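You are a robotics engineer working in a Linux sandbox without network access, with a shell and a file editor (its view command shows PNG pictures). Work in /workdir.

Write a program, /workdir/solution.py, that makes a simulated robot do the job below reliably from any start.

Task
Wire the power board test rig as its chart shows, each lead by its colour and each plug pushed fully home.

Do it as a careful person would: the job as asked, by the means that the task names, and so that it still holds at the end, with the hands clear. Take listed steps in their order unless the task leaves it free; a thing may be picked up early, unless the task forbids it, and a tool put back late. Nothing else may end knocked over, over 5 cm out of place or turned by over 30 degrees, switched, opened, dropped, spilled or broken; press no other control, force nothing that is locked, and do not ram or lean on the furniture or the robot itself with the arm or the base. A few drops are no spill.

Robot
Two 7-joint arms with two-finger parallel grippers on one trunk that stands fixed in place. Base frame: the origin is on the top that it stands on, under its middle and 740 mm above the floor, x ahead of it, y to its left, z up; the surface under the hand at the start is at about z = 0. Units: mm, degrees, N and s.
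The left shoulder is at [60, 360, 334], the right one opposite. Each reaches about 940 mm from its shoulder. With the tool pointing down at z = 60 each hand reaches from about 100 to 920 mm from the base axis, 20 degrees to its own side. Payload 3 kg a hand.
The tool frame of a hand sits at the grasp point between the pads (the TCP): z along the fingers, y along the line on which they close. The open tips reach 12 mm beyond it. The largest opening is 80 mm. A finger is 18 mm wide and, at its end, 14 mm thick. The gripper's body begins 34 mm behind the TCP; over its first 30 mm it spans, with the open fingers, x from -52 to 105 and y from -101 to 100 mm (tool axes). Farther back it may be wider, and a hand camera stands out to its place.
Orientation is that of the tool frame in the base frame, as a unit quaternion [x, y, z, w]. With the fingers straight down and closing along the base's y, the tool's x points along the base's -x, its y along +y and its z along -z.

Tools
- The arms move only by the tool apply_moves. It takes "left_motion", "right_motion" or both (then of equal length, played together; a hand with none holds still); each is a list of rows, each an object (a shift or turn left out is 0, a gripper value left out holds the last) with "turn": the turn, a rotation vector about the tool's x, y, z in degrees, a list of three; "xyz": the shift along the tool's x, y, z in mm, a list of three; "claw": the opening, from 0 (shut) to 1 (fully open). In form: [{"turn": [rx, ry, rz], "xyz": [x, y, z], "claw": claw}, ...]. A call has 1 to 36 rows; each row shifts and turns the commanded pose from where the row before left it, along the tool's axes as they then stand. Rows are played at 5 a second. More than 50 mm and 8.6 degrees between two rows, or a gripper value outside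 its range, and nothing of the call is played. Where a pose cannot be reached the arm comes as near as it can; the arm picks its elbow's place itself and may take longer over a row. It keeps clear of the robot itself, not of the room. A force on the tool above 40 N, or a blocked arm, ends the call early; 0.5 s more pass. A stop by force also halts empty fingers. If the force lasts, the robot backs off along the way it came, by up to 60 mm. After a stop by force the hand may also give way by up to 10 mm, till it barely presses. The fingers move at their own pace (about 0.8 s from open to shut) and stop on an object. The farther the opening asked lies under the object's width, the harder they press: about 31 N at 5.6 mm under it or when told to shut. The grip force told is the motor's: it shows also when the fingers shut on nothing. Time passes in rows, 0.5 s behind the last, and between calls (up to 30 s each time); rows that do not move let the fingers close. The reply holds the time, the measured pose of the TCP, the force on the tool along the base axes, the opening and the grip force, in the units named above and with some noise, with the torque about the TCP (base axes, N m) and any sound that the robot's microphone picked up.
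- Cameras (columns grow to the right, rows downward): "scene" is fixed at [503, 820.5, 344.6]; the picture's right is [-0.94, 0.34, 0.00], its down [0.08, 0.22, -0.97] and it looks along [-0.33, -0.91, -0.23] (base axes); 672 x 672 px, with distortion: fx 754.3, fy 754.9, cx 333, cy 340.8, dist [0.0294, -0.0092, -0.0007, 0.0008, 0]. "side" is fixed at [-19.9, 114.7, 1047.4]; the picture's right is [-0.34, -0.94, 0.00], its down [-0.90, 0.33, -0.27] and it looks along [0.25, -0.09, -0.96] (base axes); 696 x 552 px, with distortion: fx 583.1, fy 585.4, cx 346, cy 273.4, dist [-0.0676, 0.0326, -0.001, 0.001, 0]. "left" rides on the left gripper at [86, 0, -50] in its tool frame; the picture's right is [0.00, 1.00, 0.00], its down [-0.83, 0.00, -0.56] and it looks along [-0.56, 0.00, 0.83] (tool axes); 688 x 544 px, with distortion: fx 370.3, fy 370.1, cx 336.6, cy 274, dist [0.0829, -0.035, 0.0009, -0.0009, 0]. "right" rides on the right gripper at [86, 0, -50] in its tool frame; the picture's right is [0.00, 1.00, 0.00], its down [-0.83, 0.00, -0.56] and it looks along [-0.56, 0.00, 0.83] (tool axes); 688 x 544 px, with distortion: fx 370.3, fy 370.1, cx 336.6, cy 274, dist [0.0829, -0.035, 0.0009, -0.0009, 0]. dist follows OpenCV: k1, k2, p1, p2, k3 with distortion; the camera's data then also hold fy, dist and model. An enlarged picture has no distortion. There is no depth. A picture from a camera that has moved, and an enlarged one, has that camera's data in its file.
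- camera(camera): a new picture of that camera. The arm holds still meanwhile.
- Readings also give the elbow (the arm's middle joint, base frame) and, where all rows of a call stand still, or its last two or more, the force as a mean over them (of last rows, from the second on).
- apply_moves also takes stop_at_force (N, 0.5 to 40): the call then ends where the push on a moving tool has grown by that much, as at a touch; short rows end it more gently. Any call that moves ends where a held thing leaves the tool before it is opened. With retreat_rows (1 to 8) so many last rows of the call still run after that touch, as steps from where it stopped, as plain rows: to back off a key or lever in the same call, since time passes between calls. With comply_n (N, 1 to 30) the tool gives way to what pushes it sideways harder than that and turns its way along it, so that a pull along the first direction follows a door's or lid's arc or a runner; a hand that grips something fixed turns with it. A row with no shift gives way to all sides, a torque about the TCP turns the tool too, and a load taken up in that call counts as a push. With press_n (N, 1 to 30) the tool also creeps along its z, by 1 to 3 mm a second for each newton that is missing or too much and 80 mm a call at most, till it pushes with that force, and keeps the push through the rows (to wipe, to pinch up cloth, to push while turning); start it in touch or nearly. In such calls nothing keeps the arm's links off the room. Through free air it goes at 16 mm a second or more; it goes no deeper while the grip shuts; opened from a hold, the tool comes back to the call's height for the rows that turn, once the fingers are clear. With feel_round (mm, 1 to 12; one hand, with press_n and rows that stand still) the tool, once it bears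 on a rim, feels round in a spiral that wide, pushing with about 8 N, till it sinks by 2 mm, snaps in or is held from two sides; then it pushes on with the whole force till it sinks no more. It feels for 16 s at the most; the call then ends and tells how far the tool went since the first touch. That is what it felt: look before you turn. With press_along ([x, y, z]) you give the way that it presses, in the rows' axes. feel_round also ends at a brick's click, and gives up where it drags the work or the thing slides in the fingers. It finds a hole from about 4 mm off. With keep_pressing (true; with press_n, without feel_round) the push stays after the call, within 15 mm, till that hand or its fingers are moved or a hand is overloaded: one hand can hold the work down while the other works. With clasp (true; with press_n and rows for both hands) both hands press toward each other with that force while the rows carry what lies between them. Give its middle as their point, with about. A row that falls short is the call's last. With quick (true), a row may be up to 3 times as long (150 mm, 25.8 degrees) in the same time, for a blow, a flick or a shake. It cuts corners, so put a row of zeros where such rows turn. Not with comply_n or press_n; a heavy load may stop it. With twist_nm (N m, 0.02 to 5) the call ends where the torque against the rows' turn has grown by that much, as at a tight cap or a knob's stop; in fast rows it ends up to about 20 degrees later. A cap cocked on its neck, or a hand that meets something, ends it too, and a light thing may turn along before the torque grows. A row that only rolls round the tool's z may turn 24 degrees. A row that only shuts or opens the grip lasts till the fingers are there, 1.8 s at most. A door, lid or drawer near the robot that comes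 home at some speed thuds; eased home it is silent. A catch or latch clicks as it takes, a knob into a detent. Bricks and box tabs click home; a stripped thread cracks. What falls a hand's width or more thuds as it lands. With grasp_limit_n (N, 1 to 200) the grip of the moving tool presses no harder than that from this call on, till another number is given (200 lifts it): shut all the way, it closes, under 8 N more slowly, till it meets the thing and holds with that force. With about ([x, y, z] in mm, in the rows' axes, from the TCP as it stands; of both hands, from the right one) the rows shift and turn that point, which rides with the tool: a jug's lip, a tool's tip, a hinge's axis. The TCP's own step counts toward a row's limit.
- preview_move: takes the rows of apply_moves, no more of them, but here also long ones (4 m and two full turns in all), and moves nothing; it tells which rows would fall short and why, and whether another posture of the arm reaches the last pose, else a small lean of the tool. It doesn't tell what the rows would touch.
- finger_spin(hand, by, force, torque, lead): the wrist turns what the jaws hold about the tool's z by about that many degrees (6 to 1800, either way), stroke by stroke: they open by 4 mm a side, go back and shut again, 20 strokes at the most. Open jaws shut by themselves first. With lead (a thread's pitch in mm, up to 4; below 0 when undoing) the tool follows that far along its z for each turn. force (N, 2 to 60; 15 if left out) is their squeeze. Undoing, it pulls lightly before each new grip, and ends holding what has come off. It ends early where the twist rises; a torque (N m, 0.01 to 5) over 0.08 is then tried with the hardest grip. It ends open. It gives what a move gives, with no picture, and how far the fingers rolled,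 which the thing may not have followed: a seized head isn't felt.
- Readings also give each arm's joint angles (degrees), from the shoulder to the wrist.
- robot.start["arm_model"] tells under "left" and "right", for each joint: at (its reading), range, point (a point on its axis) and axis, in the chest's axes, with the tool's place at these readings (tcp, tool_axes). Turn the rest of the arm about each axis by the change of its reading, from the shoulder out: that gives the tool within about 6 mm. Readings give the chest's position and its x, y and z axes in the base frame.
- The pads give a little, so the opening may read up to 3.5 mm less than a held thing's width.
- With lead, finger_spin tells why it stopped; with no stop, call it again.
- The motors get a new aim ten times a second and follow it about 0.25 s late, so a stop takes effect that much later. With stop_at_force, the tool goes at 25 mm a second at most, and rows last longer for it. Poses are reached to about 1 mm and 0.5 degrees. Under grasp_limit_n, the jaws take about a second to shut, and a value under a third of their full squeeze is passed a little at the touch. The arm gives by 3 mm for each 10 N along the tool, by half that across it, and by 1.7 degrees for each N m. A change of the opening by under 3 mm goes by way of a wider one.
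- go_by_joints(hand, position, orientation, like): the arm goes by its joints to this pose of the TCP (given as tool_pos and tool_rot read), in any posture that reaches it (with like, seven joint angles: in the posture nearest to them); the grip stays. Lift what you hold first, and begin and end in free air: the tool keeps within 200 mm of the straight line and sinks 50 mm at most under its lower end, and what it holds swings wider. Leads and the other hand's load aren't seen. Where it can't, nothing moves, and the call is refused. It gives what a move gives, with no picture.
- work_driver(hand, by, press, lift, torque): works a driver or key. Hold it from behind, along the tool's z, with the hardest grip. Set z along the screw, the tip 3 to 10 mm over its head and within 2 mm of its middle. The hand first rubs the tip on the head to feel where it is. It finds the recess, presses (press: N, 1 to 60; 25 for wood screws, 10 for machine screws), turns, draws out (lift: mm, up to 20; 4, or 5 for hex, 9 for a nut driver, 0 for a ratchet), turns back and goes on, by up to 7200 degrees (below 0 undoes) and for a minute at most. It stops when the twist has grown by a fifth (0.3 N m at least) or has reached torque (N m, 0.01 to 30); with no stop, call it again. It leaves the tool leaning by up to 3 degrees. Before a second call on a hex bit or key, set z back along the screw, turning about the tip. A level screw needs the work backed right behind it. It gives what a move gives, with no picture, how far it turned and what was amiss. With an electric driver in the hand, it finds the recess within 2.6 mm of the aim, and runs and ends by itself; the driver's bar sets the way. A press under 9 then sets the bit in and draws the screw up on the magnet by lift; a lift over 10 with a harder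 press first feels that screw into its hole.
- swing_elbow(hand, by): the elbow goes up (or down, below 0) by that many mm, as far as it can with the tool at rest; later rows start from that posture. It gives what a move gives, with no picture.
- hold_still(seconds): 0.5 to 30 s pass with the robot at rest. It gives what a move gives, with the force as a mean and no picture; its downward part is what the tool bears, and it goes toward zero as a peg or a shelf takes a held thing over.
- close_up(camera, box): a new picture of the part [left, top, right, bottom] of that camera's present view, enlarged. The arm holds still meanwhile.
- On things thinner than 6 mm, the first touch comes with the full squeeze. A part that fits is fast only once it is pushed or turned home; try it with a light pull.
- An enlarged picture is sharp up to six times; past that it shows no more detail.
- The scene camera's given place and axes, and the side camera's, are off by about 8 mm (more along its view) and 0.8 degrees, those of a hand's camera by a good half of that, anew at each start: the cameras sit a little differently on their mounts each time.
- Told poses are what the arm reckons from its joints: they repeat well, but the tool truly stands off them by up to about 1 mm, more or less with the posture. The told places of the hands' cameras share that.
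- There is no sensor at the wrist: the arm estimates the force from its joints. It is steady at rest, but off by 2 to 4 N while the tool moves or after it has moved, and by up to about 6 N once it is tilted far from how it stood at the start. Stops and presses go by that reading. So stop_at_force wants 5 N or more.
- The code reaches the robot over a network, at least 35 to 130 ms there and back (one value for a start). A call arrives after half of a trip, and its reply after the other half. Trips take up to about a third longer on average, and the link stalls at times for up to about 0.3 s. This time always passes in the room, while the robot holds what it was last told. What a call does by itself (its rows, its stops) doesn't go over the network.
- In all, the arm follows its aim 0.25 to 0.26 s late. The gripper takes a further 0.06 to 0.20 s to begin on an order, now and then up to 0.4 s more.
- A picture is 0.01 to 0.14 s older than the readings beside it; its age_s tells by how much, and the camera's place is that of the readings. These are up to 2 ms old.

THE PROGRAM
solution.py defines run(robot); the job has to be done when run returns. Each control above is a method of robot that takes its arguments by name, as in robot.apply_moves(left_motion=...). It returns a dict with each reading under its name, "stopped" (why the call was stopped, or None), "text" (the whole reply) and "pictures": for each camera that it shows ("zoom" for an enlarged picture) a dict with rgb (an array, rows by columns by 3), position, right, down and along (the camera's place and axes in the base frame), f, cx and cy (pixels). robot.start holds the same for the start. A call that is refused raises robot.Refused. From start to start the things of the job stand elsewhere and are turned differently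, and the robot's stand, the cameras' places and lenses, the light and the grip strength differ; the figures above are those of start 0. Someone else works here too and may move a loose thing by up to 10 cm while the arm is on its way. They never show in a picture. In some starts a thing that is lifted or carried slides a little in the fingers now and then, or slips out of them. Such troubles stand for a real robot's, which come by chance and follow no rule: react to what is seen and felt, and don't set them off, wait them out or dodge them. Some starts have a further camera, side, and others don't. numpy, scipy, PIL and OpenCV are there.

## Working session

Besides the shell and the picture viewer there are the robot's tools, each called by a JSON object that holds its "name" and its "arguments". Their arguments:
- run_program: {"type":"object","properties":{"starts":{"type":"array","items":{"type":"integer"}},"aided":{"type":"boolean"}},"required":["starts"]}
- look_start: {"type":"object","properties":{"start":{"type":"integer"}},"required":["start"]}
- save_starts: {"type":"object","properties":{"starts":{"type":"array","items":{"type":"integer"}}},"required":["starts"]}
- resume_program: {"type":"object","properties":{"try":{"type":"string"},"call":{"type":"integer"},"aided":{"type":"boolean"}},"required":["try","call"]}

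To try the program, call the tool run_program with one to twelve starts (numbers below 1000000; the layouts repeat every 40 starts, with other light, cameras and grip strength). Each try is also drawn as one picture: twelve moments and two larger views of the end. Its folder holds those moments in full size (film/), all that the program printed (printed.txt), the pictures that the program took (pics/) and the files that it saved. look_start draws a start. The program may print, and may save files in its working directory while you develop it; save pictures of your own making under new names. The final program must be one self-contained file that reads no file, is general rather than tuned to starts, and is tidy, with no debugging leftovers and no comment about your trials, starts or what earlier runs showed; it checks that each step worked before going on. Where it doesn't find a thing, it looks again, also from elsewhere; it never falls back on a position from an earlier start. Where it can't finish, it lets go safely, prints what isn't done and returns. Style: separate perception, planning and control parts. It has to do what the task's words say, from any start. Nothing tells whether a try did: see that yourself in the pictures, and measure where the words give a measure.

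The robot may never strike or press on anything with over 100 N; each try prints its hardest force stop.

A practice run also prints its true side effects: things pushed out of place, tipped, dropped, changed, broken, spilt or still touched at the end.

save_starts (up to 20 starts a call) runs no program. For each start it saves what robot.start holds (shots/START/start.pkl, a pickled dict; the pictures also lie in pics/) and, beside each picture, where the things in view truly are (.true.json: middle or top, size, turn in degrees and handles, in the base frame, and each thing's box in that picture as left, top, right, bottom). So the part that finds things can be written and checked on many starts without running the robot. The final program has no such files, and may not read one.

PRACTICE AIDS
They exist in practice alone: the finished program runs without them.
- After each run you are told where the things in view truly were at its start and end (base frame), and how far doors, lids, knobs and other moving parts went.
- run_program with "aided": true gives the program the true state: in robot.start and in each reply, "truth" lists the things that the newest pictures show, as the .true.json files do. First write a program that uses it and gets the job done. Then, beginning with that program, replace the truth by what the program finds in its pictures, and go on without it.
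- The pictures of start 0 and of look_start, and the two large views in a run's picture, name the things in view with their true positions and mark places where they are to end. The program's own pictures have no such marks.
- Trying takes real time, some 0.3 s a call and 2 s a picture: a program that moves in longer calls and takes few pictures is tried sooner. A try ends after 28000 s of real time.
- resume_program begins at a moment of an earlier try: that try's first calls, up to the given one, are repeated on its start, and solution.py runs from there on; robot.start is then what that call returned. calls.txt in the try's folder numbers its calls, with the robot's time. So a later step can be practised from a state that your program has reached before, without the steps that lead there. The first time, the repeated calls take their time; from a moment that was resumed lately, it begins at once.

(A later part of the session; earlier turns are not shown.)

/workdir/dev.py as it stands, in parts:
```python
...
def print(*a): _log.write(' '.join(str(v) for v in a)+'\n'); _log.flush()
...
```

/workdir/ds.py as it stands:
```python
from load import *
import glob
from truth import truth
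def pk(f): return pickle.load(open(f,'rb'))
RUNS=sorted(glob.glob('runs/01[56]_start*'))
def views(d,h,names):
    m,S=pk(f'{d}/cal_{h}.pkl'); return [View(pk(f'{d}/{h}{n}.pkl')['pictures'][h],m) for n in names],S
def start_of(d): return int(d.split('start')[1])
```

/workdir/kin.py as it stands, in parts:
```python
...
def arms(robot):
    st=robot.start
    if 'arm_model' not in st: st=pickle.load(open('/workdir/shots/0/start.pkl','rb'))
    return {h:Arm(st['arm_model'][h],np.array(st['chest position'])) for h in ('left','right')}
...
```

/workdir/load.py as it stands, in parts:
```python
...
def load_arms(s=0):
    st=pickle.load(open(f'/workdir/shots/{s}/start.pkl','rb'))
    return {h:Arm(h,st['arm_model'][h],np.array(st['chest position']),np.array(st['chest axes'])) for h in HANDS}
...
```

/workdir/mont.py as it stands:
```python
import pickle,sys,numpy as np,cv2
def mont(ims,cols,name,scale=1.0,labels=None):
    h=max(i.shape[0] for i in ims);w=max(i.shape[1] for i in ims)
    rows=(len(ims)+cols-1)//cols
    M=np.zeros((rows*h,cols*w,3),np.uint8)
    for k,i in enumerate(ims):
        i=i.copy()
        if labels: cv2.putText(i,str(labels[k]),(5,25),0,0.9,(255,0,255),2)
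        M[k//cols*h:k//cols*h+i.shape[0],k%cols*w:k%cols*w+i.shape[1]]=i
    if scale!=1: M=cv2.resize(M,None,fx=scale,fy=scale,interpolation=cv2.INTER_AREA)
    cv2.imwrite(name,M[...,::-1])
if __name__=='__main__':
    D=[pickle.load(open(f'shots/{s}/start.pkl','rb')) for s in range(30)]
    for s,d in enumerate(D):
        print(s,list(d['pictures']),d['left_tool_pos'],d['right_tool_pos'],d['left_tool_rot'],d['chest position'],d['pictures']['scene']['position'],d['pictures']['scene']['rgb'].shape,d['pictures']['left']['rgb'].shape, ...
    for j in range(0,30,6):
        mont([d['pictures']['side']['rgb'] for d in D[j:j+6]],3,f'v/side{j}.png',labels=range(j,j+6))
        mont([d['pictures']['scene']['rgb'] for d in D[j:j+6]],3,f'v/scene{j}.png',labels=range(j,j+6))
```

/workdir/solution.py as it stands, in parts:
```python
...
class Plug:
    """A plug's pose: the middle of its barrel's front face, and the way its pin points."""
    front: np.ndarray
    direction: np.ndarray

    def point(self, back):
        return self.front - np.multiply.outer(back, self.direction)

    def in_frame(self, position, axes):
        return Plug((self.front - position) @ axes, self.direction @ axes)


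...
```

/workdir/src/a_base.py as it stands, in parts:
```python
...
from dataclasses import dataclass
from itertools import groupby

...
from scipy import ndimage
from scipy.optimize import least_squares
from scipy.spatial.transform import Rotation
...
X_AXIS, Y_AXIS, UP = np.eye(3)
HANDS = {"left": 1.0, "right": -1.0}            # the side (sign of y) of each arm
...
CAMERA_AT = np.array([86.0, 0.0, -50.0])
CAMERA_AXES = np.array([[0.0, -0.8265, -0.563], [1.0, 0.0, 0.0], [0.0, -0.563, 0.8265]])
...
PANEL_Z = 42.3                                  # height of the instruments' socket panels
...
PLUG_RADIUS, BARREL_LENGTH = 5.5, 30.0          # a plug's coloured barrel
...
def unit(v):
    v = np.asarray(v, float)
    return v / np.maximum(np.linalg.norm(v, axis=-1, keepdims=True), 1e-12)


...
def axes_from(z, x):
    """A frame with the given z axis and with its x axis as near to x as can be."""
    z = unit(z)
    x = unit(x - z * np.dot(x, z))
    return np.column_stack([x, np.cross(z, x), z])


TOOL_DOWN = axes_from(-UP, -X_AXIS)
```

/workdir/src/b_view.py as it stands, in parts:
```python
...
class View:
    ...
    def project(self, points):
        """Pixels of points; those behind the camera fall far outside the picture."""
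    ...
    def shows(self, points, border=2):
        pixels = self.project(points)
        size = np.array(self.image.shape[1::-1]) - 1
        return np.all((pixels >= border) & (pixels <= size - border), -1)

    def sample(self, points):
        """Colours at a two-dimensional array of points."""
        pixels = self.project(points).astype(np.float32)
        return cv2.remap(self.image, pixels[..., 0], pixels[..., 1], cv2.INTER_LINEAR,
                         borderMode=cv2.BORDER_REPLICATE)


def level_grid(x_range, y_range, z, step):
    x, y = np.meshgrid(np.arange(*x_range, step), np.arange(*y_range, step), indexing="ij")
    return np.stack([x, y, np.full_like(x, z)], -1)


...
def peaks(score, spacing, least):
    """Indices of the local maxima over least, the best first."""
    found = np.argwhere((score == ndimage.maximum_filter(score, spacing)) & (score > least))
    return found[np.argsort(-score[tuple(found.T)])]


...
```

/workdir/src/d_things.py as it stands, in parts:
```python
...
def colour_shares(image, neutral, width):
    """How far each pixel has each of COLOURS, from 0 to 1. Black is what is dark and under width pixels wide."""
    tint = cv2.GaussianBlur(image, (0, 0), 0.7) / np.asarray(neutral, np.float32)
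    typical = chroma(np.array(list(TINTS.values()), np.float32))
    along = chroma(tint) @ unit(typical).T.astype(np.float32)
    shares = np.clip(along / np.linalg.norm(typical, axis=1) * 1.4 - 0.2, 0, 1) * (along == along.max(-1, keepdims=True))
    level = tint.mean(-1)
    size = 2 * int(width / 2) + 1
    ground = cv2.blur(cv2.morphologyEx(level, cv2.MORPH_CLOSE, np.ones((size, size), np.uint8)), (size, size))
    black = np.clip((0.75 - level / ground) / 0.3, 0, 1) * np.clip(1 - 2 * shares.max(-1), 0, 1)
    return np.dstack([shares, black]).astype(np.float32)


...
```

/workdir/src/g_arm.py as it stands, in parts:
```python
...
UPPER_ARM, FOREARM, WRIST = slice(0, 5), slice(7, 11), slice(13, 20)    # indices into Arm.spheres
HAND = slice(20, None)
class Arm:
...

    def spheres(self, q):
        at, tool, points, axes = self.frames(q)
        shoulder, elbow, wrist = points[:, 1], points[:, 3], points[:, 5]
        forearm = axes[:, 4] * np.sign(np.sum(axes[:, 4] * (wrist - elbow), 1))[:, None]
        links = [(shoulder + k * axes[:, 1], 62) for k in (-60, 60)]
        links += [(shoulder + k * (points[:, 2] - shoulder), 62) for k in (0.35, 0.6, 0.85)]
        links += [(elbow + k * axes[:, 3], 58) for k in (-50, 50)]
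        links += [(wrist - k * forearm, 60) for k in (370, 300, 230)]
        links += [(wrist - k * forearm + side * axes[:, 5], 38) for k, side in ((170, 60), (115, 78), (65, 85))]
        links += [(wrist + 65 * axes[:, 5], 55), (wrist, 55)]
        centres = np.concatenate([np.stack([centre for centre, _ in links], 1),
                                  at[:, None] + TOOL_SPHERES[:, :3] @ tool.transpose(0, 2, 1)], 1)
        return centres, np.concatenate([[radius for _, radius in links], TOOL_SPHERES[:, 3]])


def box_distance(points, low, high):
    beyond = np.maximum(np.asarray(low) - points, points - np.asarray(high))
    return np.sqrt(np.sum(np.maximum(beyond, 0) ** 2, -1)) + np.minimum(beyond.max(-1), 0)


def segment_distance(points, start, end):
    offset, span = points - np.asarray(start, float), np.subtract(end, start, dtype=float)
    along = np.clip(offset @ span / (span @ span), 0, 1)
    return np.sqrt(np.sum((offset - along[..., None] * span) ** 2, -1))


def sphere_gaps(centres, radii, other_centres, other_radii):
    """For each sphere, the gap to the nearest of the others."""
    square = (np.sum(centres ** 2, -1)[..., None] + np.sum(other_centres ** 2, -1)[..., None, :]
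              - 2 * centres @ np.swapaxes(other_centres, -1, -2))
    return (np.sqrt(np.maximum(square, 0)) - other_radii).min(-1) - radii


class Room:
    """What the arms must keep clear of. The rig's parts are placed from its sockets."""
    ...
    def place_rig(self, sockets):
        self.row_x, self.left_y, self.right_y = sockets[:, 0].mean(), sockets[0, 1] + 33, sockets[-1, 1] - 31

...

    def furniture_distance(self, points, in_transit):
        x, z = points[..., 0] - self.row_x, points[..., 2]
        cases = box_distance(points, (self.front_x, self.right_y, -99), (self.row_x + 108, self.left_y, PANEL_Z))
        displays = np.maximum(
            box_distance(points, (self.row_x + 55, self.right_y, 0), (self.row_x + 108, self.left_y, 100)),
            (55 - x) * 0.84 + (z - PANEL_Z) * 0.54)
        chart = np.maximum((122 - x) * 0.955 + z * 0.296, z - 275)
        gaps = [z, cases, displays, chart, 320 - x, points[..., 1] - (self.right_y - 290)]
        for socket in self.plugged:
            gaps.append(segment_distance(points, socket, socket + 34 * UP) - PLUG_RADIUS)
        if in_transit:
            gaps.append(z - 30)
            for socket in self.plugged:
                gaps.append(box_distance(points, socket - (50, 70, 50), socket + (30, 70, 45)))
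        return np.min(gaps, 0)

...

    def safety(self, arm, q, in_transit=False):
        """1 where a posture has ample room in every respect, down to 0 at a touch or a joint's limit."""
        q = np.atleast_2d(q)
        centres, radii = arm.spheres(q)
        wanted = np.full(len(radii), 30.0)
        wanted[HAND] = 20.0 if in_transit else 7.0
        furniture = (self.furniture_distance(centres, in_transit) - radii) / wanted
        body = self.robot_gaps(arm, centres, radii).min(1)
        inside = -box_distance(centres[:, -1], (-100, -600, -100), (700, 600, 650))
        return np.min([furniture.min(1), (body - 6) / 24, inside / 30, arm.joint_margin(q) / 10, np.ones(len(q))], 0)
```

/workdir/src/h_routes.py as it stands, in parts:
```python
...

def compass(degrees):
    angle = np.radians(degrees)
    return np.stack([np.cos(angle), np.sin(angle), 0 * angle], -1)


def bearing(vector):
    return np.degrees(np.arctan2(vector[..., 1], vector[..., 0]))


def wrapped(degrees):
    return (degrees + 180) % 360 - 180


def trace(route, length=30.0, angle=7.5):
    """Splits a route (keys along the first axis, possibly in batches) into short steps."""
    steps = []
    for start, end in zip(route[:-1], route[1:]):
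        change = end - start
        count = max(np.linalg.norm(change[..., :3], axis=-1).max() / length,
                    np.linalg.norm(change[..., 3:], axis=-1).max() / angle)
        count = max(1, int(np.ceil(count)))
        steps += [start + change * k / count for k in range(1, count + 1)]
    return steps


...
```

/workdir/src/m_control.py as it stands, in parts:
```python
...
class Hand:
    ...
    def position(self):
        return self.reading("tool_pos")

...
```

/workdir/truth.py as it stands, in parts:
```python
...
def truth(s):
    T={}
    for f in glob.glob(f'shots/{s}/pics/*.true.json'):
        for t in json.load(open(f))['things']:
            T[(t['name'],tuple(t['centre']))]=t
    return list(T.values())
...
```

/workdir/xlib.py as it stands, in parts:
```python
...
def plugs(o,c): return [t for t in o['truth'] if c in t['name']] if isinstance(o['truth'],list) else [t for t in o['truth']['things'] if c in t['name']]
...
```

View /workdir/v/a.png

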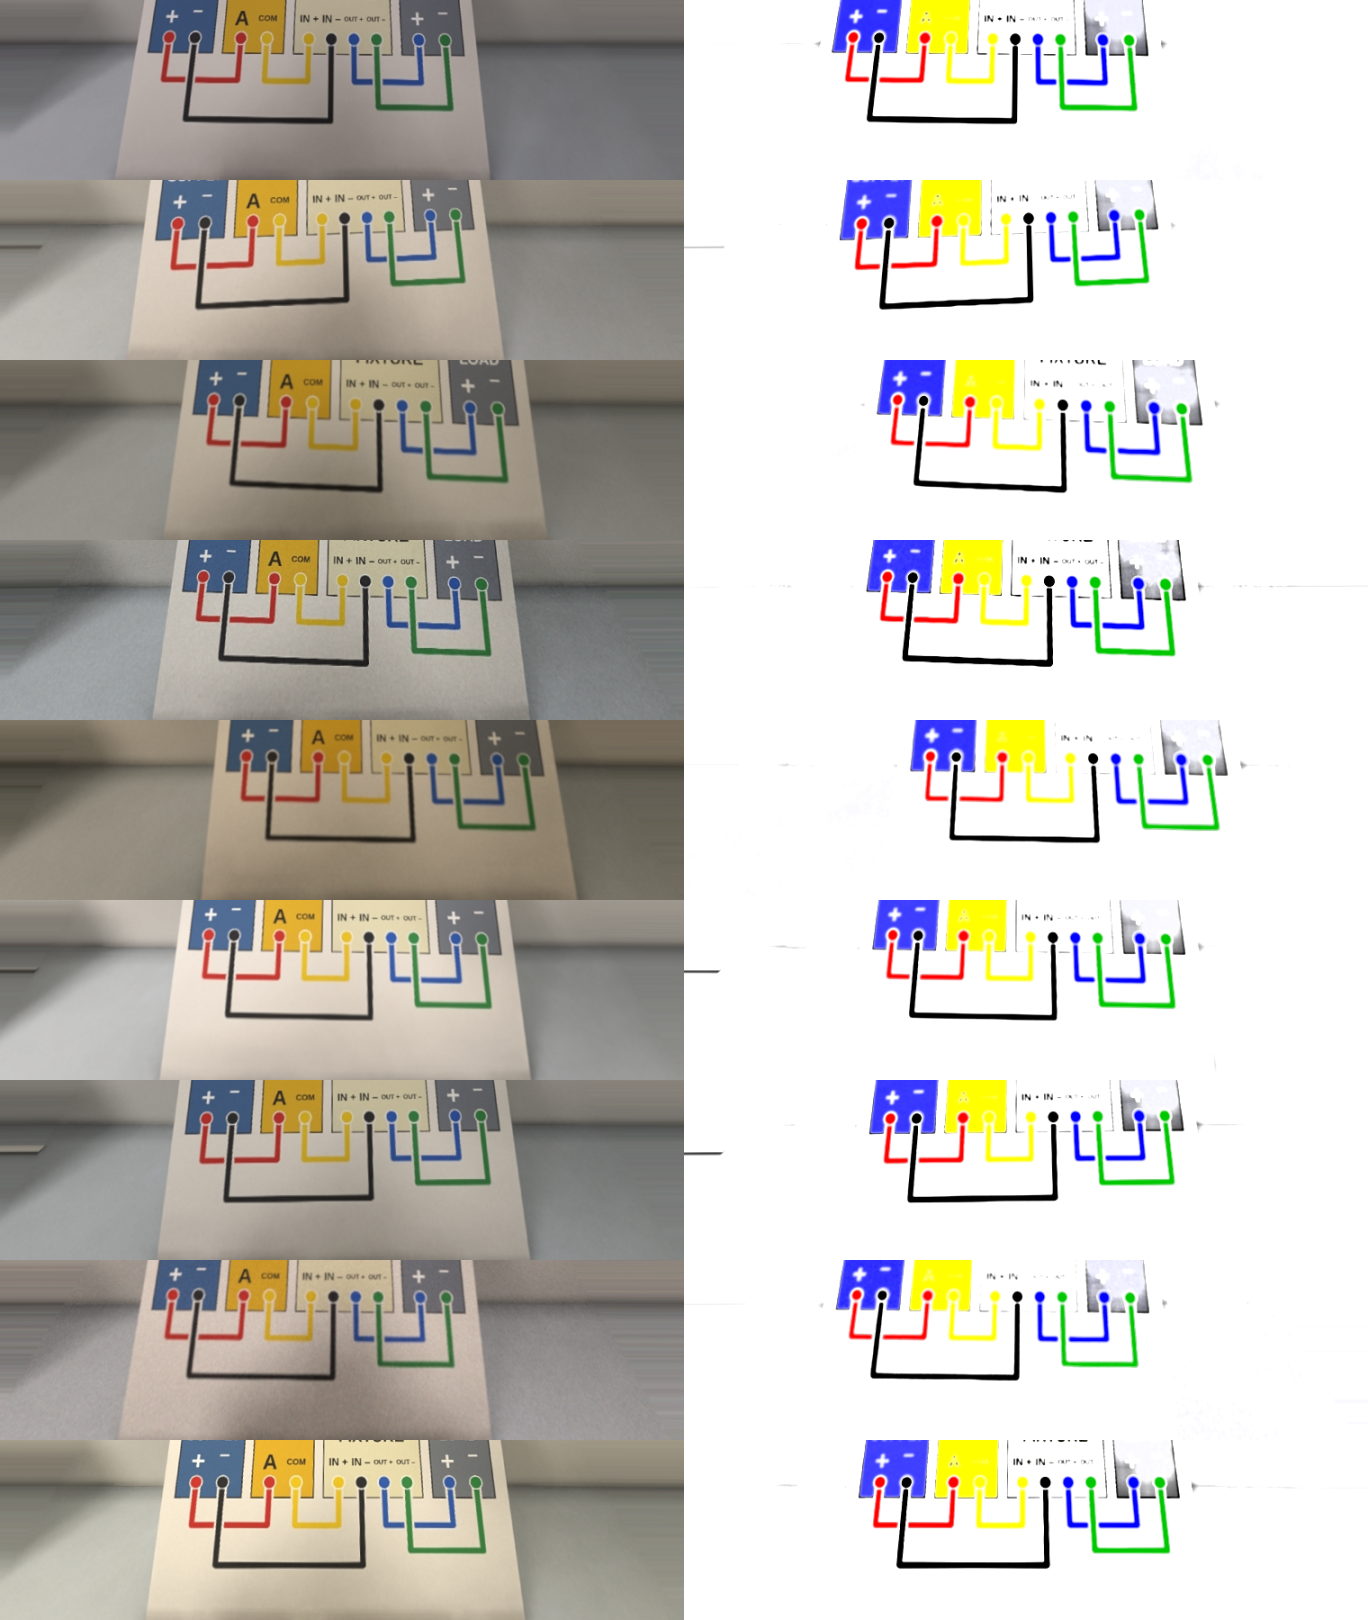

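```bash
cd /workdir; cat > src/e_leads.py <<'E'


# ---- Leads ---------------------------------------------------------------------------

MAP_STEP = 1.25


@dataclass
class Plug:
    """A plug's pose: the middle of its barrel's front face, and the way its pin points."""
    front: np.ndarray
    direction: np.ndarray

    def point(self, back):
        return self.front - np.multiply.outer(back, self.direction)

    def in_frame(self, position, axes):
        return Plug((self.front - position) @ axes, self.direction @ axes)


class Sight:
    """What a view shows of the leads, in the picture and on a level grid.

    solid tells for points how far they are from the things that can hide the table.
    """

    def __init__(self, view, grid, solid):
        self.view, self.grid = view, grid
        coarse = grid[::3, ::3]
        clear = view.shows(coarse) & ~view.behind_fingers(coarse)
        for share in np.array([0, 15, 36, 60, 85, 110, 150, 200, 250, 300]) / (view.position[2] - grid[0, 0, 2]):
            if share < 0.9:
                clear &= solid(coarse + share * (view.position - coarse)) > 1
        self.clear = np.kron(clear, np.ones((3, 3), bool))[:grid.shape[0], :grid.shape[1]]
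        neutral = np.median(view.sample(coarse)[clear] if clear.any() else view.image.reshape(-1, 3), 0)
        distance = np.linalg.norm(view.position - grid.mean((0, 1)))
        self.shares = colour_shares(view.image, neutral, 30 * view.focal[0] / min(distance, 1.2 * view.position[2]))
        self.maps = {colour: self.sample(colour, grid) * self.clear for colour in COLOURS}

    def sample(self, colour, points):
        return self.view.sample(points, np.ascontiguousarray(self.shares[..., COLOURS.index(colour)]))


def oriented_scores(flat, patches, headings):
    """The best match of a turned pattern at each cell of a map, and the heading that gives it.

    Each patch is (from, to along the heading; from, to on both sides of it; weight).
    """
    x, y = np.meshgrid(*[np.arange(-32, 33) * MAP_STEP] * 2, indexing="ij")
    scores = []
    for direction in compass(headings):
        along, across = x * direction[0] + y * direction[1], np.abs(y * direction[0] - x * direction[1])
        kernel = np.zeros_like(x)
        for rear, fore, inner, outer, weight in patches:
            patch = (along >= rear) & (along <= fore) & (across >= inner) & (across <= outer)
            kernel += weight * patch / patch.sum()
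        scores.append(cv2.filter2D(flat, -1, kernel, borderType=cv2.BORDER_CONSTANT))
    return np.max(scores, 0), headings[np.argmax(scores, 0)]


def spot_plugs(sight, colour):
    """(score, plug) for whatever looks like a plug of that colour lying on the sight's grid."""
    barrel, flanks, ahead, sleeve = (-13, 14, 0, 4.8, 1), (-15, 17, 8, 12, -1), (18, 28, 0, 6, -0.6), (-32, -17, 0, 2.5, 0.3)
    score, heading = oriented_scores(sight.maps[colour], [barrel, flanks, ahead, sleeve], np.arange(0, 360, 10))
    found = []
    for index in map(tuple, peaks(score, 21, 0.7)):
        direction = compass(heading[index])
        found.append((score[index], Plug(sight.grid[index] + BARREL_LENGTH / 2 * direction, direction)))
    return found


def outline_contrast(sight, colour, plug, gap):
    """How well the outline of a barrel in that pose lies on an edge of that colour, from 0 to 1."""
    ray = unit(plug.point(BARREL_LENGTH / 2) - sight.view.position)
    side = unit(np.cross(plug.direction, ray))
    far = np.cross(side, plug.direction) * -np.sign(plug.direction @ ray)
    ahead = unit(plug.direction - ray * (plug.direction @ ray))
    stations = plug.point(np.linspace(2, 25, 12))
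    angles = np.radians([-55, -45, -35, 35, 45, 55])[:, None]
    rim = plug.front + PLUG_RADIUS * (np.cos(angles) * far + np.sin(angles) * side)
    edge = np.concatenate([stations + PLUG_RADIUS * side, stations - PLUG_RADIUS * side, rim])
    outward = np.repeat([side, -side, ahead], [len(stations), len(stations), len(rim)], 0)
    shares = sight.sample(colour, edge + np.linspace(-gap, gap, 6)[:, None, None] * outward)
    return np.mean(shares[:3] - shares[3:])


def fit_plug(sights, colour, guess):
    """The pose near guess that best fits sights from several places, and how well it fits in the worst one."""
    def posed(change):
        rise = np.radians(3 * change[4])
        direction = compass(bearing(guess.direction) + 3 * change[3]) * np.cos(rise) + UP * np.sin(rise)
        return Plug(guess.point(BARREL_LENGTH / 2) + slide @ change[:3] + direction * BARREL_LENGTH / 2, direction)

    def misfit(change, gap):
        contrast = np.mean([outline_contrast(sight, colour, posed(change), gap) for sight in sights])
        return 2e-4 * (change[2] ** 2 / 10 + change[4] ** 2) - contrast

    towards = sights[0].view.position - guess.front
    slide = np.column_stack([X_AXIS, Y_AXIS, 2 * towards / towards[2]])
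    change = np.zeros(5)
    for gap in (4.0, 2.0, 1.0):
        simplex = change + gap / 2 * np.vstack([np.zeros(5), np.eye(5)])
        change = minimize(misfit, change, (gap,), "Nelder-Mead",
                          options={"initial_simplex": simplex, "xatol": 0.05, "fatol": 1e-3}).x
    return posed(change), min(outline_contrast(sight, colour, posed(change), 2.0) for sight in sights)


class Survey:
    """Where the leads lie, from sights that share a grid."""

    def __init__(self, sights, colours):
        self.grid = sights[0].grid
        nearness = [sight.clear / np.linalg.norm(self.grid - sight.view.position, axis=-1) for sight in sights]
        best = np.argmax(nearness, 0)
        self.maps = {colour: np.choose(best, [sight.maps[colour] for sight in sights]) for colour in COLOURS}
        self.plugs = {}
        for colour in colours:
            found = sorted((spot for sight in sights for spot in spot_plugs(sight, colour)), key=lambda spot: -spot[0])
            self.plugs[colour] = []
            for score, plug in found:
                if all(np.linalg.norm(plug.point(15) - other.point(15)) > 22 for other in self.plugs[colour]):
                    plug.score = score
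                    self.plugs[colour].append(plug)
E
python3 - <<'E'
import re
p='/workdir/src/b_view.py'; s=open(p).read()
s=s.replace('''    def sample(self, points):
        """Colours at a two-dimensional array of points."""
        pixels = self.project(points).astype(np.float32)
        return cv2.remap(self.image, pixels[..., 0], pixels[..., 1], cv2.INTER_LINEAR,
                         borderMode=cv2.BORDER_REPLICATE)
''','''    def sample(self, points, image=None):
        """The picture, or an image made from it, at a two-dimensional array of points."""
        pixels = self.project(points).astype(np.float32)
        return cv2.remap(self.image if image is None else image, pixels[..., 0], pixels[..., 1], cv2.INTER_LINEAR,
                         borderMode=cv2.BORDER_REPLICATE)

    def behind_fingers(self, points):
        """Which points the hand's own fingers hide, when these are no more than a third open."""
        corners = np.array([(x, side * y, z) for x in (-13, 13) for side in (-1, 1) for y, z in ((29, 15), (42, -25))])
        pixels = self.project(self.told_position + (corners - CAMERA_AT) @ CAMERA_AXES @ self.told_axes.T)
        mask = np.zeros(self.image.shape[:2], np.float32)
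        cv2.fillConvexPoly(mask, cv2.convexHull(pixels.astype(np.int32)), 1.0)
        return self.sample(points, mask) > 0
''')
open(p,'w').write(s)
p='/workdir/src/a_base.py'; s=open(p).read()
s=s.replace("import least_squares","import least_squares, minimize")
s=s.replace('''TOOL_DOWN = axes_from(-UP, -X_AXIS)
''','''def compass(degrees):
    angle = np.radians(degrees)
    return np.stack([np.cos(angle), np.sin(angle), 0 * angle], -1)


def bearing(vector):
    return np.degrees(np.arctan2(vector[..., 1], vector[..., 0]))


def wrapped(degrees):
    return (degrees + 180) % 360 - 180
''')
open(p,'w').write(s)
p='/workdir/src/h_routes.py'; s=open(p).read()
a=s.index('def compass'); b=s.index('def trace'); s=s[:a]+s[b:]
open(p,'w').write(s)
p='/workdir/src/g_arm.py'; s=open(p).read()
a=s.index('    def furniture_distance'); b=s.index('    def safety')
s=s[:a]+'''    def case_distance(self, points):
        return box_distance(points, (self.front_x, self.right_y, -99), (self.row_x + 108, self.left_y, PANEL_Z))

    def furniture_distance(self, points, in_transit):
        x, z = points[..., 0] - self.row_x, points[..., 2]
        displays = np.maximum(
            box_distance(points, (self.row_x + 55, self.right_y, 0), (self.row_x + 108, self.left_y, 100)),
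            (55 - x) * 0.84 + (z - PANEL_Z) * 0.54)
        chart = np.maximum((122 - x) * 0.955 + z * 0.296, z - 275)
        gaps = [z, self.case_distance(points), displays, chart, 320 - x, points[..., 1] - (self.right_y - 290)]
        for socket in self.plugged:
            gaps.append(segment_distance(points, socket, socket + 34 * UP) - PLUG_RADIUS)
        if in_transit:
            gaps.append(z - 30)
            for socket in self.plugged:
                gaps.append(box_distance(points, socket - (50, 70, 50), socket + (30, 70, 45)))
        return reduce(np.minimum, gaps)

    def solid_distance(self, points):
        """The distance to the fixed things that stand on the table."""
        return reduce(np.minimum, [self.case_distance(points), trunk_distance(points),
                                   *(arm.base_distance(points) for arm in self.arms.values())])

    def robot_gaps(self, arm, centres, radii):
        """Each sphere's gap to the trunk, to both arms' bases, to the other arm and to its own arm."""
        gaps = trunk_distance(centres) - radii
        for other in self.arms.values():
            first = FOREARM.start if other is arm else 0
            gaps[:, first:] = np.minimum(gaps, other.base_distance(centres) - radii)[:, first:]
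            if other is not arm:
                other_centres, other_radii = other.spheres(self.resting[other.name])
                gaps = np.minimum(gaps, sphere_gaps(centres, radii, other_centres[0], other_radii) - 10)
        for part, own in ((slice(WRIST.start, None), UPPER_ARM), (HAND, slice(FOREARM.start, WRIST.start))):
            gaps[:, part] = np.minimum(gaps[:, part], sphere_gaps(centres[:, part], radii[part],
                                                                  centres[:, own], radii[own]))
        return gaps

'''+s[b:]
s=s.replace('''    def spheres(self, q):''','''    def base_distance(self, points):
        foot = self.points[0] * (1, 1, 0)
        return np.minimum(segment_distance(points, foot, self.points[0]) - 66,
                          box_distance(points, foot - (160, 95, 50), foot + (70, 95, 45)))

    def spheres(self, q):''')
s=s.replace('''def box_distance(points, low, high):
    beyond = np.maximum(np.asarray(low) - points, points - np.asarray(high))
    return np.sqrt(np.sum(np.maximum(beyond, 0) ** 2, -1)) + np.minimum(beyond.max(-1), 0)
''','''def box_distance(points, low, high):
    x, y, z = (np.maximum(low[k] - points[..., k], points[..., k] - high[k]) for k in range(3))
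    outside = np.sqrt(np.maximum(x, 0) ** 2 + np.maximum(y, 0) ** 2 + np.maximum(z, 0) ** 2)
    return outside + np.minimum(np.maximum(np.maximum(x, y), z), 0)
''')
s=s.replace('''    return np.sqrt(np.sum((offset - along[..., None] * span) ** 2, -1))
''','''    return np.sqrt((offset - along[..., None] * span) ** 2 @ np.ones(3))


def trunk_distance(points):
    """The distance to the robot's trunk, with its bracket and its camera post."""
    return reduce(np.minimum, [segment_distance(points, (0, 0, -50), (0, 0, 20)) - 62,
                               box_distance(points, (-106, -28, 60), (88, 28, 117)),
                               segment_distance(points, (-9, 0, 107), (-200, 0, 1020)) - 25])
''')
open(p,'w').write(s)
E
sed -i 's/^from itertools import groupby/from functools import reduce\nfrom itertools import groupby/' src/a_base.py
cat > t.py <<'E'
from ds import *
from mont import mont
ims=[]; arms=load_arms(); room=Room(arms)
pal=np.array([[255,0,0],[255,200,0],[0,200,0],[0,0,255],[0,0,0]])
for d in RUNS:
  for h in HANDS:
    V,S=views(d,h,['s0','s1']); room.place_rig(S); T=truth(start_of(d)); t0=time.time()
    grid=level_grid((-70,room.front_x+1),(-470,450),PLUG_RADIUS,MAP_STEP)
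    sights=[Sight(v,grid,room.solid_distance) for v in V]; t1=time.time()
    sv=Survey(sights,COLOURS); out=''
    for c in COLOURS:
        C=np.array([t['centre'] for t in T if t['name']==c+' banana plug'])
        out+=f' {c[:3]}:'+' '.join('%.2f/%.0f'%(p.score,np.linalg.norm((C-p.point(7))[:,:2],axis=1).min()) for p in sv.plugs[c])
    print(d[9:],h[0],out,'%.1f %.1f'%(t1-t0,time.time()-t1))
    if h=='left':
        im=np.clip(255-np.dstack([sv.maps[c] for c in COLOURS])@(255-pal),0,255); im[~(sights[0].clear|sights[1].clear)]=190; ims.append(im.astype(np.uint8)[::-1,::-1])
mont(ims,3,'v/a.png',scale=0.9)
E
rm -f v/a.png; python3 t.py
```

```text
start2 l  red:1.20/4 1.19/3 yel:1.24/5 1.23/5 gre:1.25/2 1.23/3 blu:1.21/2 1.18/1 bla:1.17/1 1.05/3 0.80/27 0.4 3.5
start2 r  red:1.19/2 1.19/5 yel:1.24/6 1.22/3 gre:1.23/3 1.22/2 blu:1.20/2 1.17/1 bla:1.14/1 1.05/6 0.93/33 0.3 3.5
start1 l  red:1.24/4 1.19/2 0.81/21 yel:1.25/7 1.20/1 gre:1.21/1 1.19/2 0.73/71 blu:1.21/3 1.14/2 bla:1.19/4 1.04/7 0.74/149 0.3 4.8
start1 r  red:1.22/5 1.20/1 0.71/25 yel:1.26/4 1.21/2 gre:1.20/4 1.19/0 0.76/78 blu:1.21/3 1.17/4 bla:1.23/5 1.17/4 0.94/148 0.3 4.8
start10 l  red:1.18/1 1.17/4 yel:1.21/4 1.15/2 gre:1.21/2 1.21/2 0.79/455 blu:1.20/3 1.18/3 bla:1.22/4 1.14/4 0.3 4.8
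start10 r  red:1.22/1 1.21/4 yel:1.21/4 1.17/1 0.74/30 gre:1.23/2 1.22/2 0.81/456 blu:1.20/2 1.19/3 bla:1.20/5 1.19/4 0.3 4.6
start11 l  red:1.20/5 1.16/2 yel:1.25/7 1.15/3 0.76/113 gre:1.23/1 1.21/1 blu:1.22/1 1.19/3 bla:1.13/2 1.12/3 0.3 4.8
start11 r  red:1.19/3 1.12/1 yel:1.24/5 1.14/1 0.72/111 gre:1.19/2 1.18/1 blu:1.20/1 1.16/1 bla:1.13/3 1.12/2 0.4 4.7
start15 l  red:1.23/2 1.13/2 yel:1.21/1 1.18/3 gre:1.24/3 1.18/2 0.79/456 blu:1.20/1 1.20/2 bla:1.17/1 1.00/3 0.79/57 0.3 4.7
start15 r  red:1.24/4 1.17/2 yel:1.23/1 1.18/1 gre:1.22/3 1.21/1 0.80/457 blu:1.22/2 1.22/4 bla:1.16/1 1.04/3 0.78/63 0.3 4.8
start22 l  red:1.22/4 1.20/3 yel:1.23/2 1.13/2 gre:1.20/1 1.18/1 blu:1.17/2 1.13/0 bla:1.22/3 1.18/2 0.3 4.4
start22 r  red:1.24/6 1.19/3 yel:1.23/6 1.14/2 gre:1.21/3 1.20/1 blu:1.17/2 1.13/1 bla:1.20/5 1.20/1 0.3 4.7
start3 l  red:1.18/2 1.17/6 yel:1.23/4 1.22/1 gre:1.20/1 1.10/4 blu:1.21/2 1.16/1 bla:1.22/2 1.09/4 0.75/34 0.3 4.3
start3 r  red:1.18/2 1.16/7 yel:1.25/4 1.21/1 gre:1.20/2 1.10/4 blu:1.21/1 1.14/2 bla:1.20/1 1.09/3 0.75/114 0.3 4.7
start5 l  red:1.21/3 1.18/3 yel:1.21/2 1.20/6 gre:1.18/2 1.13/3 blu:1.16/3 1.13/2 bla:1.17/3 1.04/3 0.78/205 0.3 3.2
start5 r  red:1.20/5 1.18/2 yel:1.22/4 1.21/2 gre:1.16/5 1.13/5 blu:1.14/3 1.14/2 bla:1.17/4 1.13/10 0.71/202 0.3 2.9
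start9 l  red:1.24/5 1.22/1 yel:1.23/3 1.18/2 gre:1.18/0 1.16/2 blu:1.23/6 1.16/1 bla:1.14/1 1.12/4 0.3 3.8
start9 r  red:1.22/4 1.22/2 yel:1.24/2 1.17/2 gre:1.18/3 1.17/2 blu:1.22/8 1.16/1 bla:1.12/2 0.87/6 0.3 3.9
```

View /workdir/v/a.png

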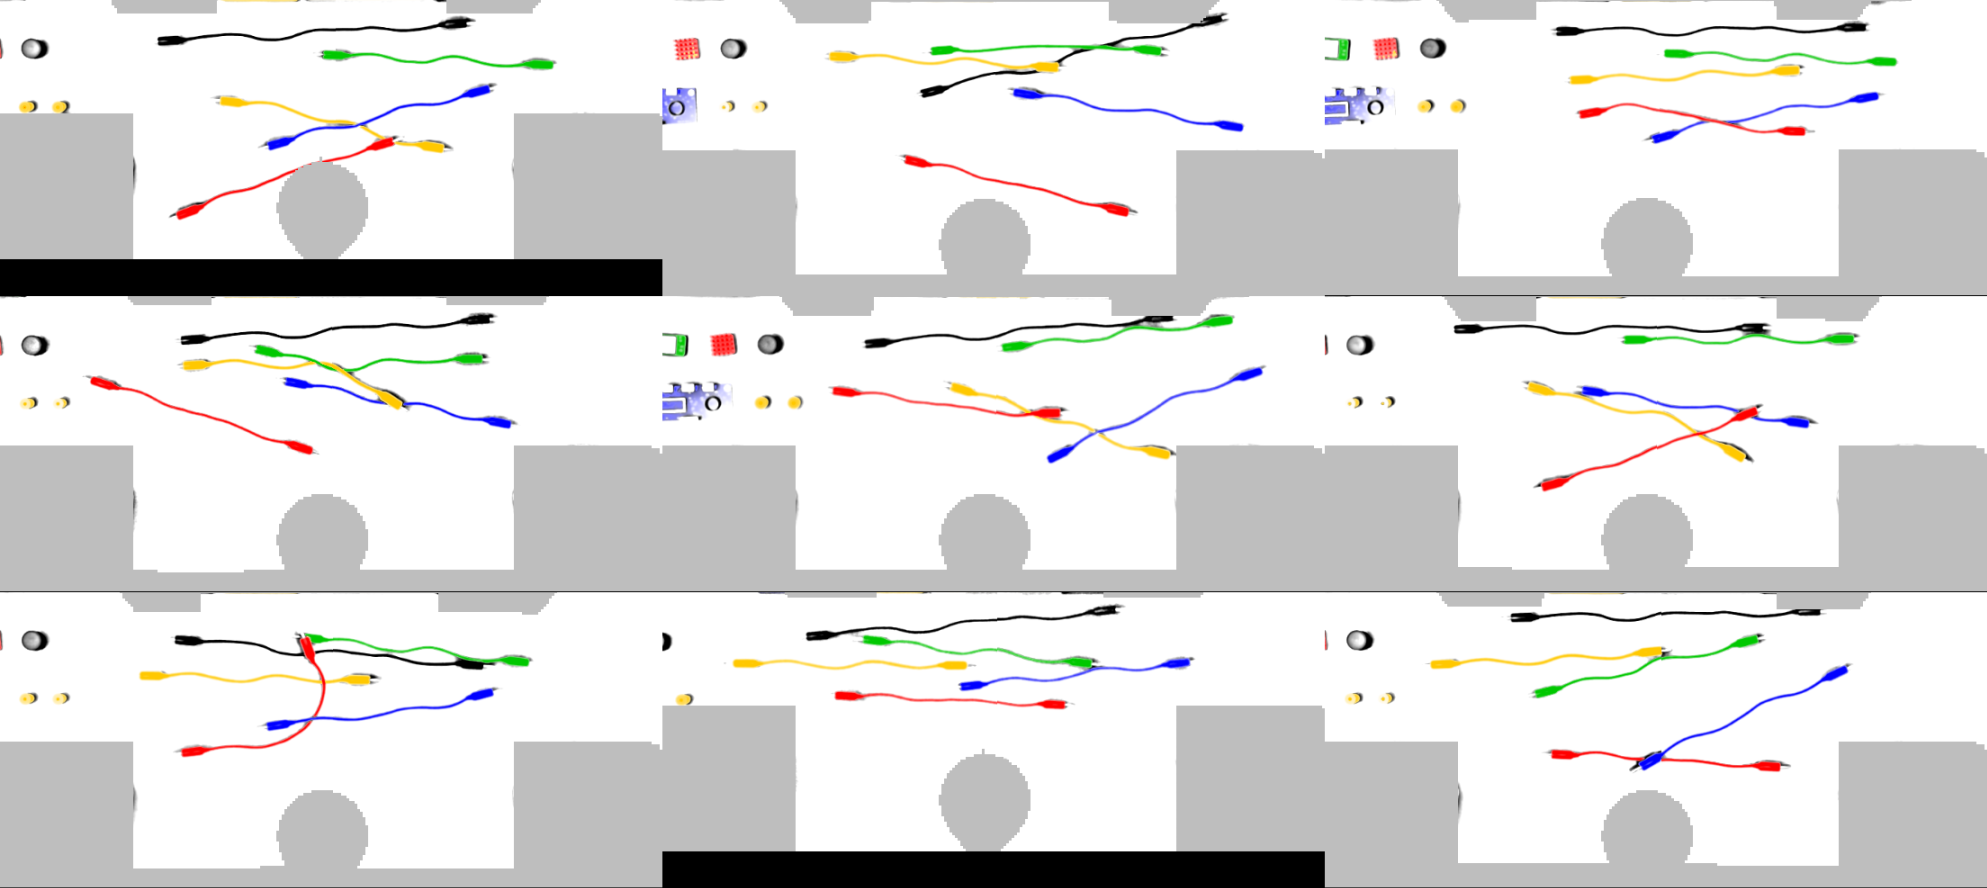

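```bash
cd /workdir; python3 - <<'E'
p='/workdir/src/e_leads.py'; s=open(p).read()
a=s.index('def oriented_scores'); b=s.index('def outline_contrast')
s=s[:a]+'''def patch_means(flat, cells, headings, along, across):
    """For each cell and heading, a map's mean over a patch: a range along the heading, and one on both sides of it."""
    ahead, aside = np.meshgrid(np.arange(along[0], along[1] + 0.1, 2.5), np.arange(across[0], across[1] + 0.1, 1.5))
    offsets = np.concatenate([ahead + 1j * aside, ahead - 1j * aside]).ravel() / MAP_STEP
    offsets = np.exp(1j * np.radians(headings))[..., None] * offsets
    padded = np.pad(flat, 50)
    steps = np.round(offsets.real).astype(int) * padded.shape[1] + np.round(offsets.imag).astype(int)
    return padded.ravel()[((cells + 50) @ (padded.shape[1], 1))[:, None, None] + steps].mean(-1)


def spaced(places, scores, least, spacing):
    """Indices of the places that score over least, the best first and none within spacing of a better one."""
    chosen = []
    for index in np.argsort(-scores)[:np.sum(scores > least)]:
        if not chosen or np.linalg.norm(places[chosen] - places[index], axis=1).min() > spacing:
            chosen.append(index)
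    return chosen


def spot_plugs(sights, colour):
    """Whatever looks like a plug of that colour lying on the sights' grids, the likeliest first."""
    pattern = [((-12.5, 12.5), (1, 4), 1), ((-15, 15), (8.5, 11.5), -1), ((18, 28), (1, 5.5), -0.6), ((-27, -17), (1, 1), 0.3)]
    headings = np.arange(0, 360, 10)
    places, scores = [], []
    for sight in sights:
        flat = sight.maps[colour]
        cells = np.argwhere(cv2.blur(flat, (7, 7)) > 0.55)[::2]
        places.append(sight.grid[tuple(cells.T)])
        scores.append(sum(weight * patch_means(flat, cells, headings, *patch) for *patch, weight in pattern))
    places, scores = np.concatenate(places), np.concatenate(scores)
    directions = compass(headings[scores.argmax(1)])
    return [Plug(places[k] + BARREL_LENGTH / 2 * directions[k], directions[k], scores[k].max())
            for k in spaced(places, scores.max(1), 0.75, 22)]


'''+s[b:]
s=s.replace('''    direction: np.ndarray

    def point''','''    direction: np.ndarray
    score: float=0

    def point''')
a=s.index('        self.plugs = {}')
s=s[:a]+'''        self.plugs = {colour: spot_plugs(sights, colour) for colour in colours}
'''
open(p,'w').write(s)
p='/workdir/src/d_things.py'; s=open(p).read()
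s=s.replace("np.clip((0.75 - level / ground) / 0.3, 0, 1)","np.clip((0.65 - level / ground) / 0.22, 0, 1)")
open(p,'w').write(s)
E
sed -i '/^mont/d' t.py; python3 t.py
```

```text
start2 l  red:1.24/0 1.24/5 0.85/34 0.80/39 yel:1.26/1 1.24/6 0.92/33 0.83/38 gre:1.28/2 1.26/4 0.89/35 0.85/38 blu:1.24/3 1.22/2 bla:1.19/1 1.10/2 0.87/37 0.82/38 0.3 0.1
start2 r  red:1.25/7 1.24/3 0.88/32 0.86/35 yel:1.27/4 1.22/2 0.90/35 0.85/37 gre:1.27/4 1.26/2 0.86/35 0.79/40 blu:1.26/2 1.21/3 0.84/39 0.77/37 bla:1.19/1 1.13/4 0.88/35 0.86/39 0.3 0.1
start1 l  red:1.28/4 1.24/3 0.87/35 0.86/21 yel:1.26/8 1.24/3 0.99/31 0.88/36 gre:1.23/2 1.21/3 0.80/36 blu:1.26/3 1.21/1 0.81/37 bla:1.22/3 1.03/6 0.89/36 0.3 0.1
start1 r  red:1.26/5 1.24/1 0.88/35 0.78/39 yel:1.26/5 1.25/2 0.96/33 0.81/37 gre:1.24/4 1.21/2 0.84/34 0.78/37 blu:1.25/4 1.23/2 0.84/34 0.77/37 bla:1.24/5 1.21/2 0.89/34 0.87/148 0.77/36 0.75/111 0.3 0.1
start10 l  red:1.23/2 1.23/4 0.87/35 yel:1.26/4 1.21/1 0.87/35 0.83/38 gre:1.25/2 1.24/2 0.83/37 0.82/37 0.80/455 blu:1.26/3 1.24/3 0.84/37 0.82/37 bla:1.23/2 1.21/4 0.87/37 0.79/35 0.3 0.1
start10 r  red:1.26/3 1.23/2 0.87/36 0.77/37 yel:1.25/5 1.23/2 0.93/34 0.87/36 gre:1.26/3 1.25/0 0.88/36 0.83/38 0.82/456 blu:1.25/3 1.25/2 0.86/36 0.78/40 bla:1.25/4 1.24/4 0.90/35 0.83/36 0.3 0.1
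start11 l  red:1.26/4 1.22/1 0.82/36 yel:1.27/6 1.22/1 0.93/34 0.82/38 gre:1.26/1 1.25/1 0.82/39 blu:1.27/1 1.24/1 0.81/39 bla:1.17/3 1.16/1 0.89/36 0.80/38 0.3 0.1
start11 r  red:1.26/3 1.19/1 0.83/36 yel:1.24/7 1.20/1 0.91/33 0.78/39 gre:1.24/1 1.23/3 0.89/35 blu:1.26/1 1.22/1 bla:1.17/3 1.14/1 0.82/36 0.80/38 0.3 0.1
start15 l  red:1.27/4 1.15/3 0.92/36 0.80/36 yel:1.25/1 1.22/2 0.83/38 0.82/38 gre:1.26/2 1.22/1 0.86/39 0.83/37 0.78/456 blu:1.25/2 1.24/3 0.86/36 0.83/39 bla:1.16/1 1.02/3 0.81/36 0.77/38 0.3 0.1
start15 r  red:1.27/4 1.19/1 0.91/35 0.75/38 yel:1.27/1 1.24/3 0.89/35 gre:1.25/1 1.25/2 0.86/37 0.80/457 blu:1.27/3 1.26/1 0.86/36 0.84/38 bla:1.18/1 1.02/3 0.81/23 0.3 0.1
start22 l  red:1.26/4 1.24/2 0.90/35 0.80/38 yel:1.26/1 1.19/2 0.85/36 0.81/39 gre:1.25/2 1.25/1 0.84/37 0.81/36 blu:1.22/2 1.20/0 bla:1.22/2 1.21/2 0.90/36 0.85/37 0.3 0.1
start22 r  red:1.26/8 1.23/2 0.98/31 0.79/39 yel:1.27/4 1.19/2 0.87/34 0.85/37 gre:1.26/3 1.26/4 0.87/36 0.83/36 blu:1.22/3 1.20/1 bla:1.23/5 1.22/1 0.89/38 0.86/35 0.3 0.1
start3 l  red:1.23/2 1.23/8 0.95/32 yel:1.27/2 1.24/2 0.86/36 0.86/37 gre:1.20/2 1.10/1 blu:1.25/2 1.19/2 bla:1.21/2 1.15/3 0.86/37 0.80/38 0.3 0.1
start3 r  red:1.23/1 1.21/7 0.93/32 yel:1.27/5 1.25/2 0.92/34 0.89/36 gre:1.20/4 1.14/2 0.82/37 blu:1.24/2 1.21/3 bla:1.17/1 1.15/4 0.84/35 0.3 0.1
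start5 l  red:1.23/4 1.23/3 0.85/36 yel:1.25/1 1.24/8 0.86/32 0.84/39 gre:1.21/4 1.16/1 0.84/37 blu:1.19/3 1.18/2 bla:1.18/3 1.02/3 0.81/36 0.3 0.1
start5 r  red:1.22/6 1.19/2 0.86/32 yel:1.27/4 1.25/2 0.85/37 0.84/35 gre:1.17/1 1.16/7 0.87/33 0.76/39 blu:1.17/5 1.17/1 0.88/36 bla:1.17/2 1.13/8 0.82/40 0.78/15 0.3 0.1
start9 l  red:1.27/5 1.23/1 0.93/36 0.78/38 yel:1.26/1 1.23/3 0.87/36 0.82/39 gre:1.26/5 1.20/4 0.88/34 blu:1.26/7 1.20/1 0.99/32 bla:1.17/1 1.07/4 0.3 0.1
start9 r  red:1.26/5 1.24/2 0.89/36 0.80/37 yel:1.25/3 1.24/3 0.93/36 0.84/36 gre:1.23/2 1.23/6 0.90/34 0.83/37 blu:1.24/7 1.19/2 0.94/33 bla:1.16/2 0.84/38 0.79/4 0.3 0.1
```

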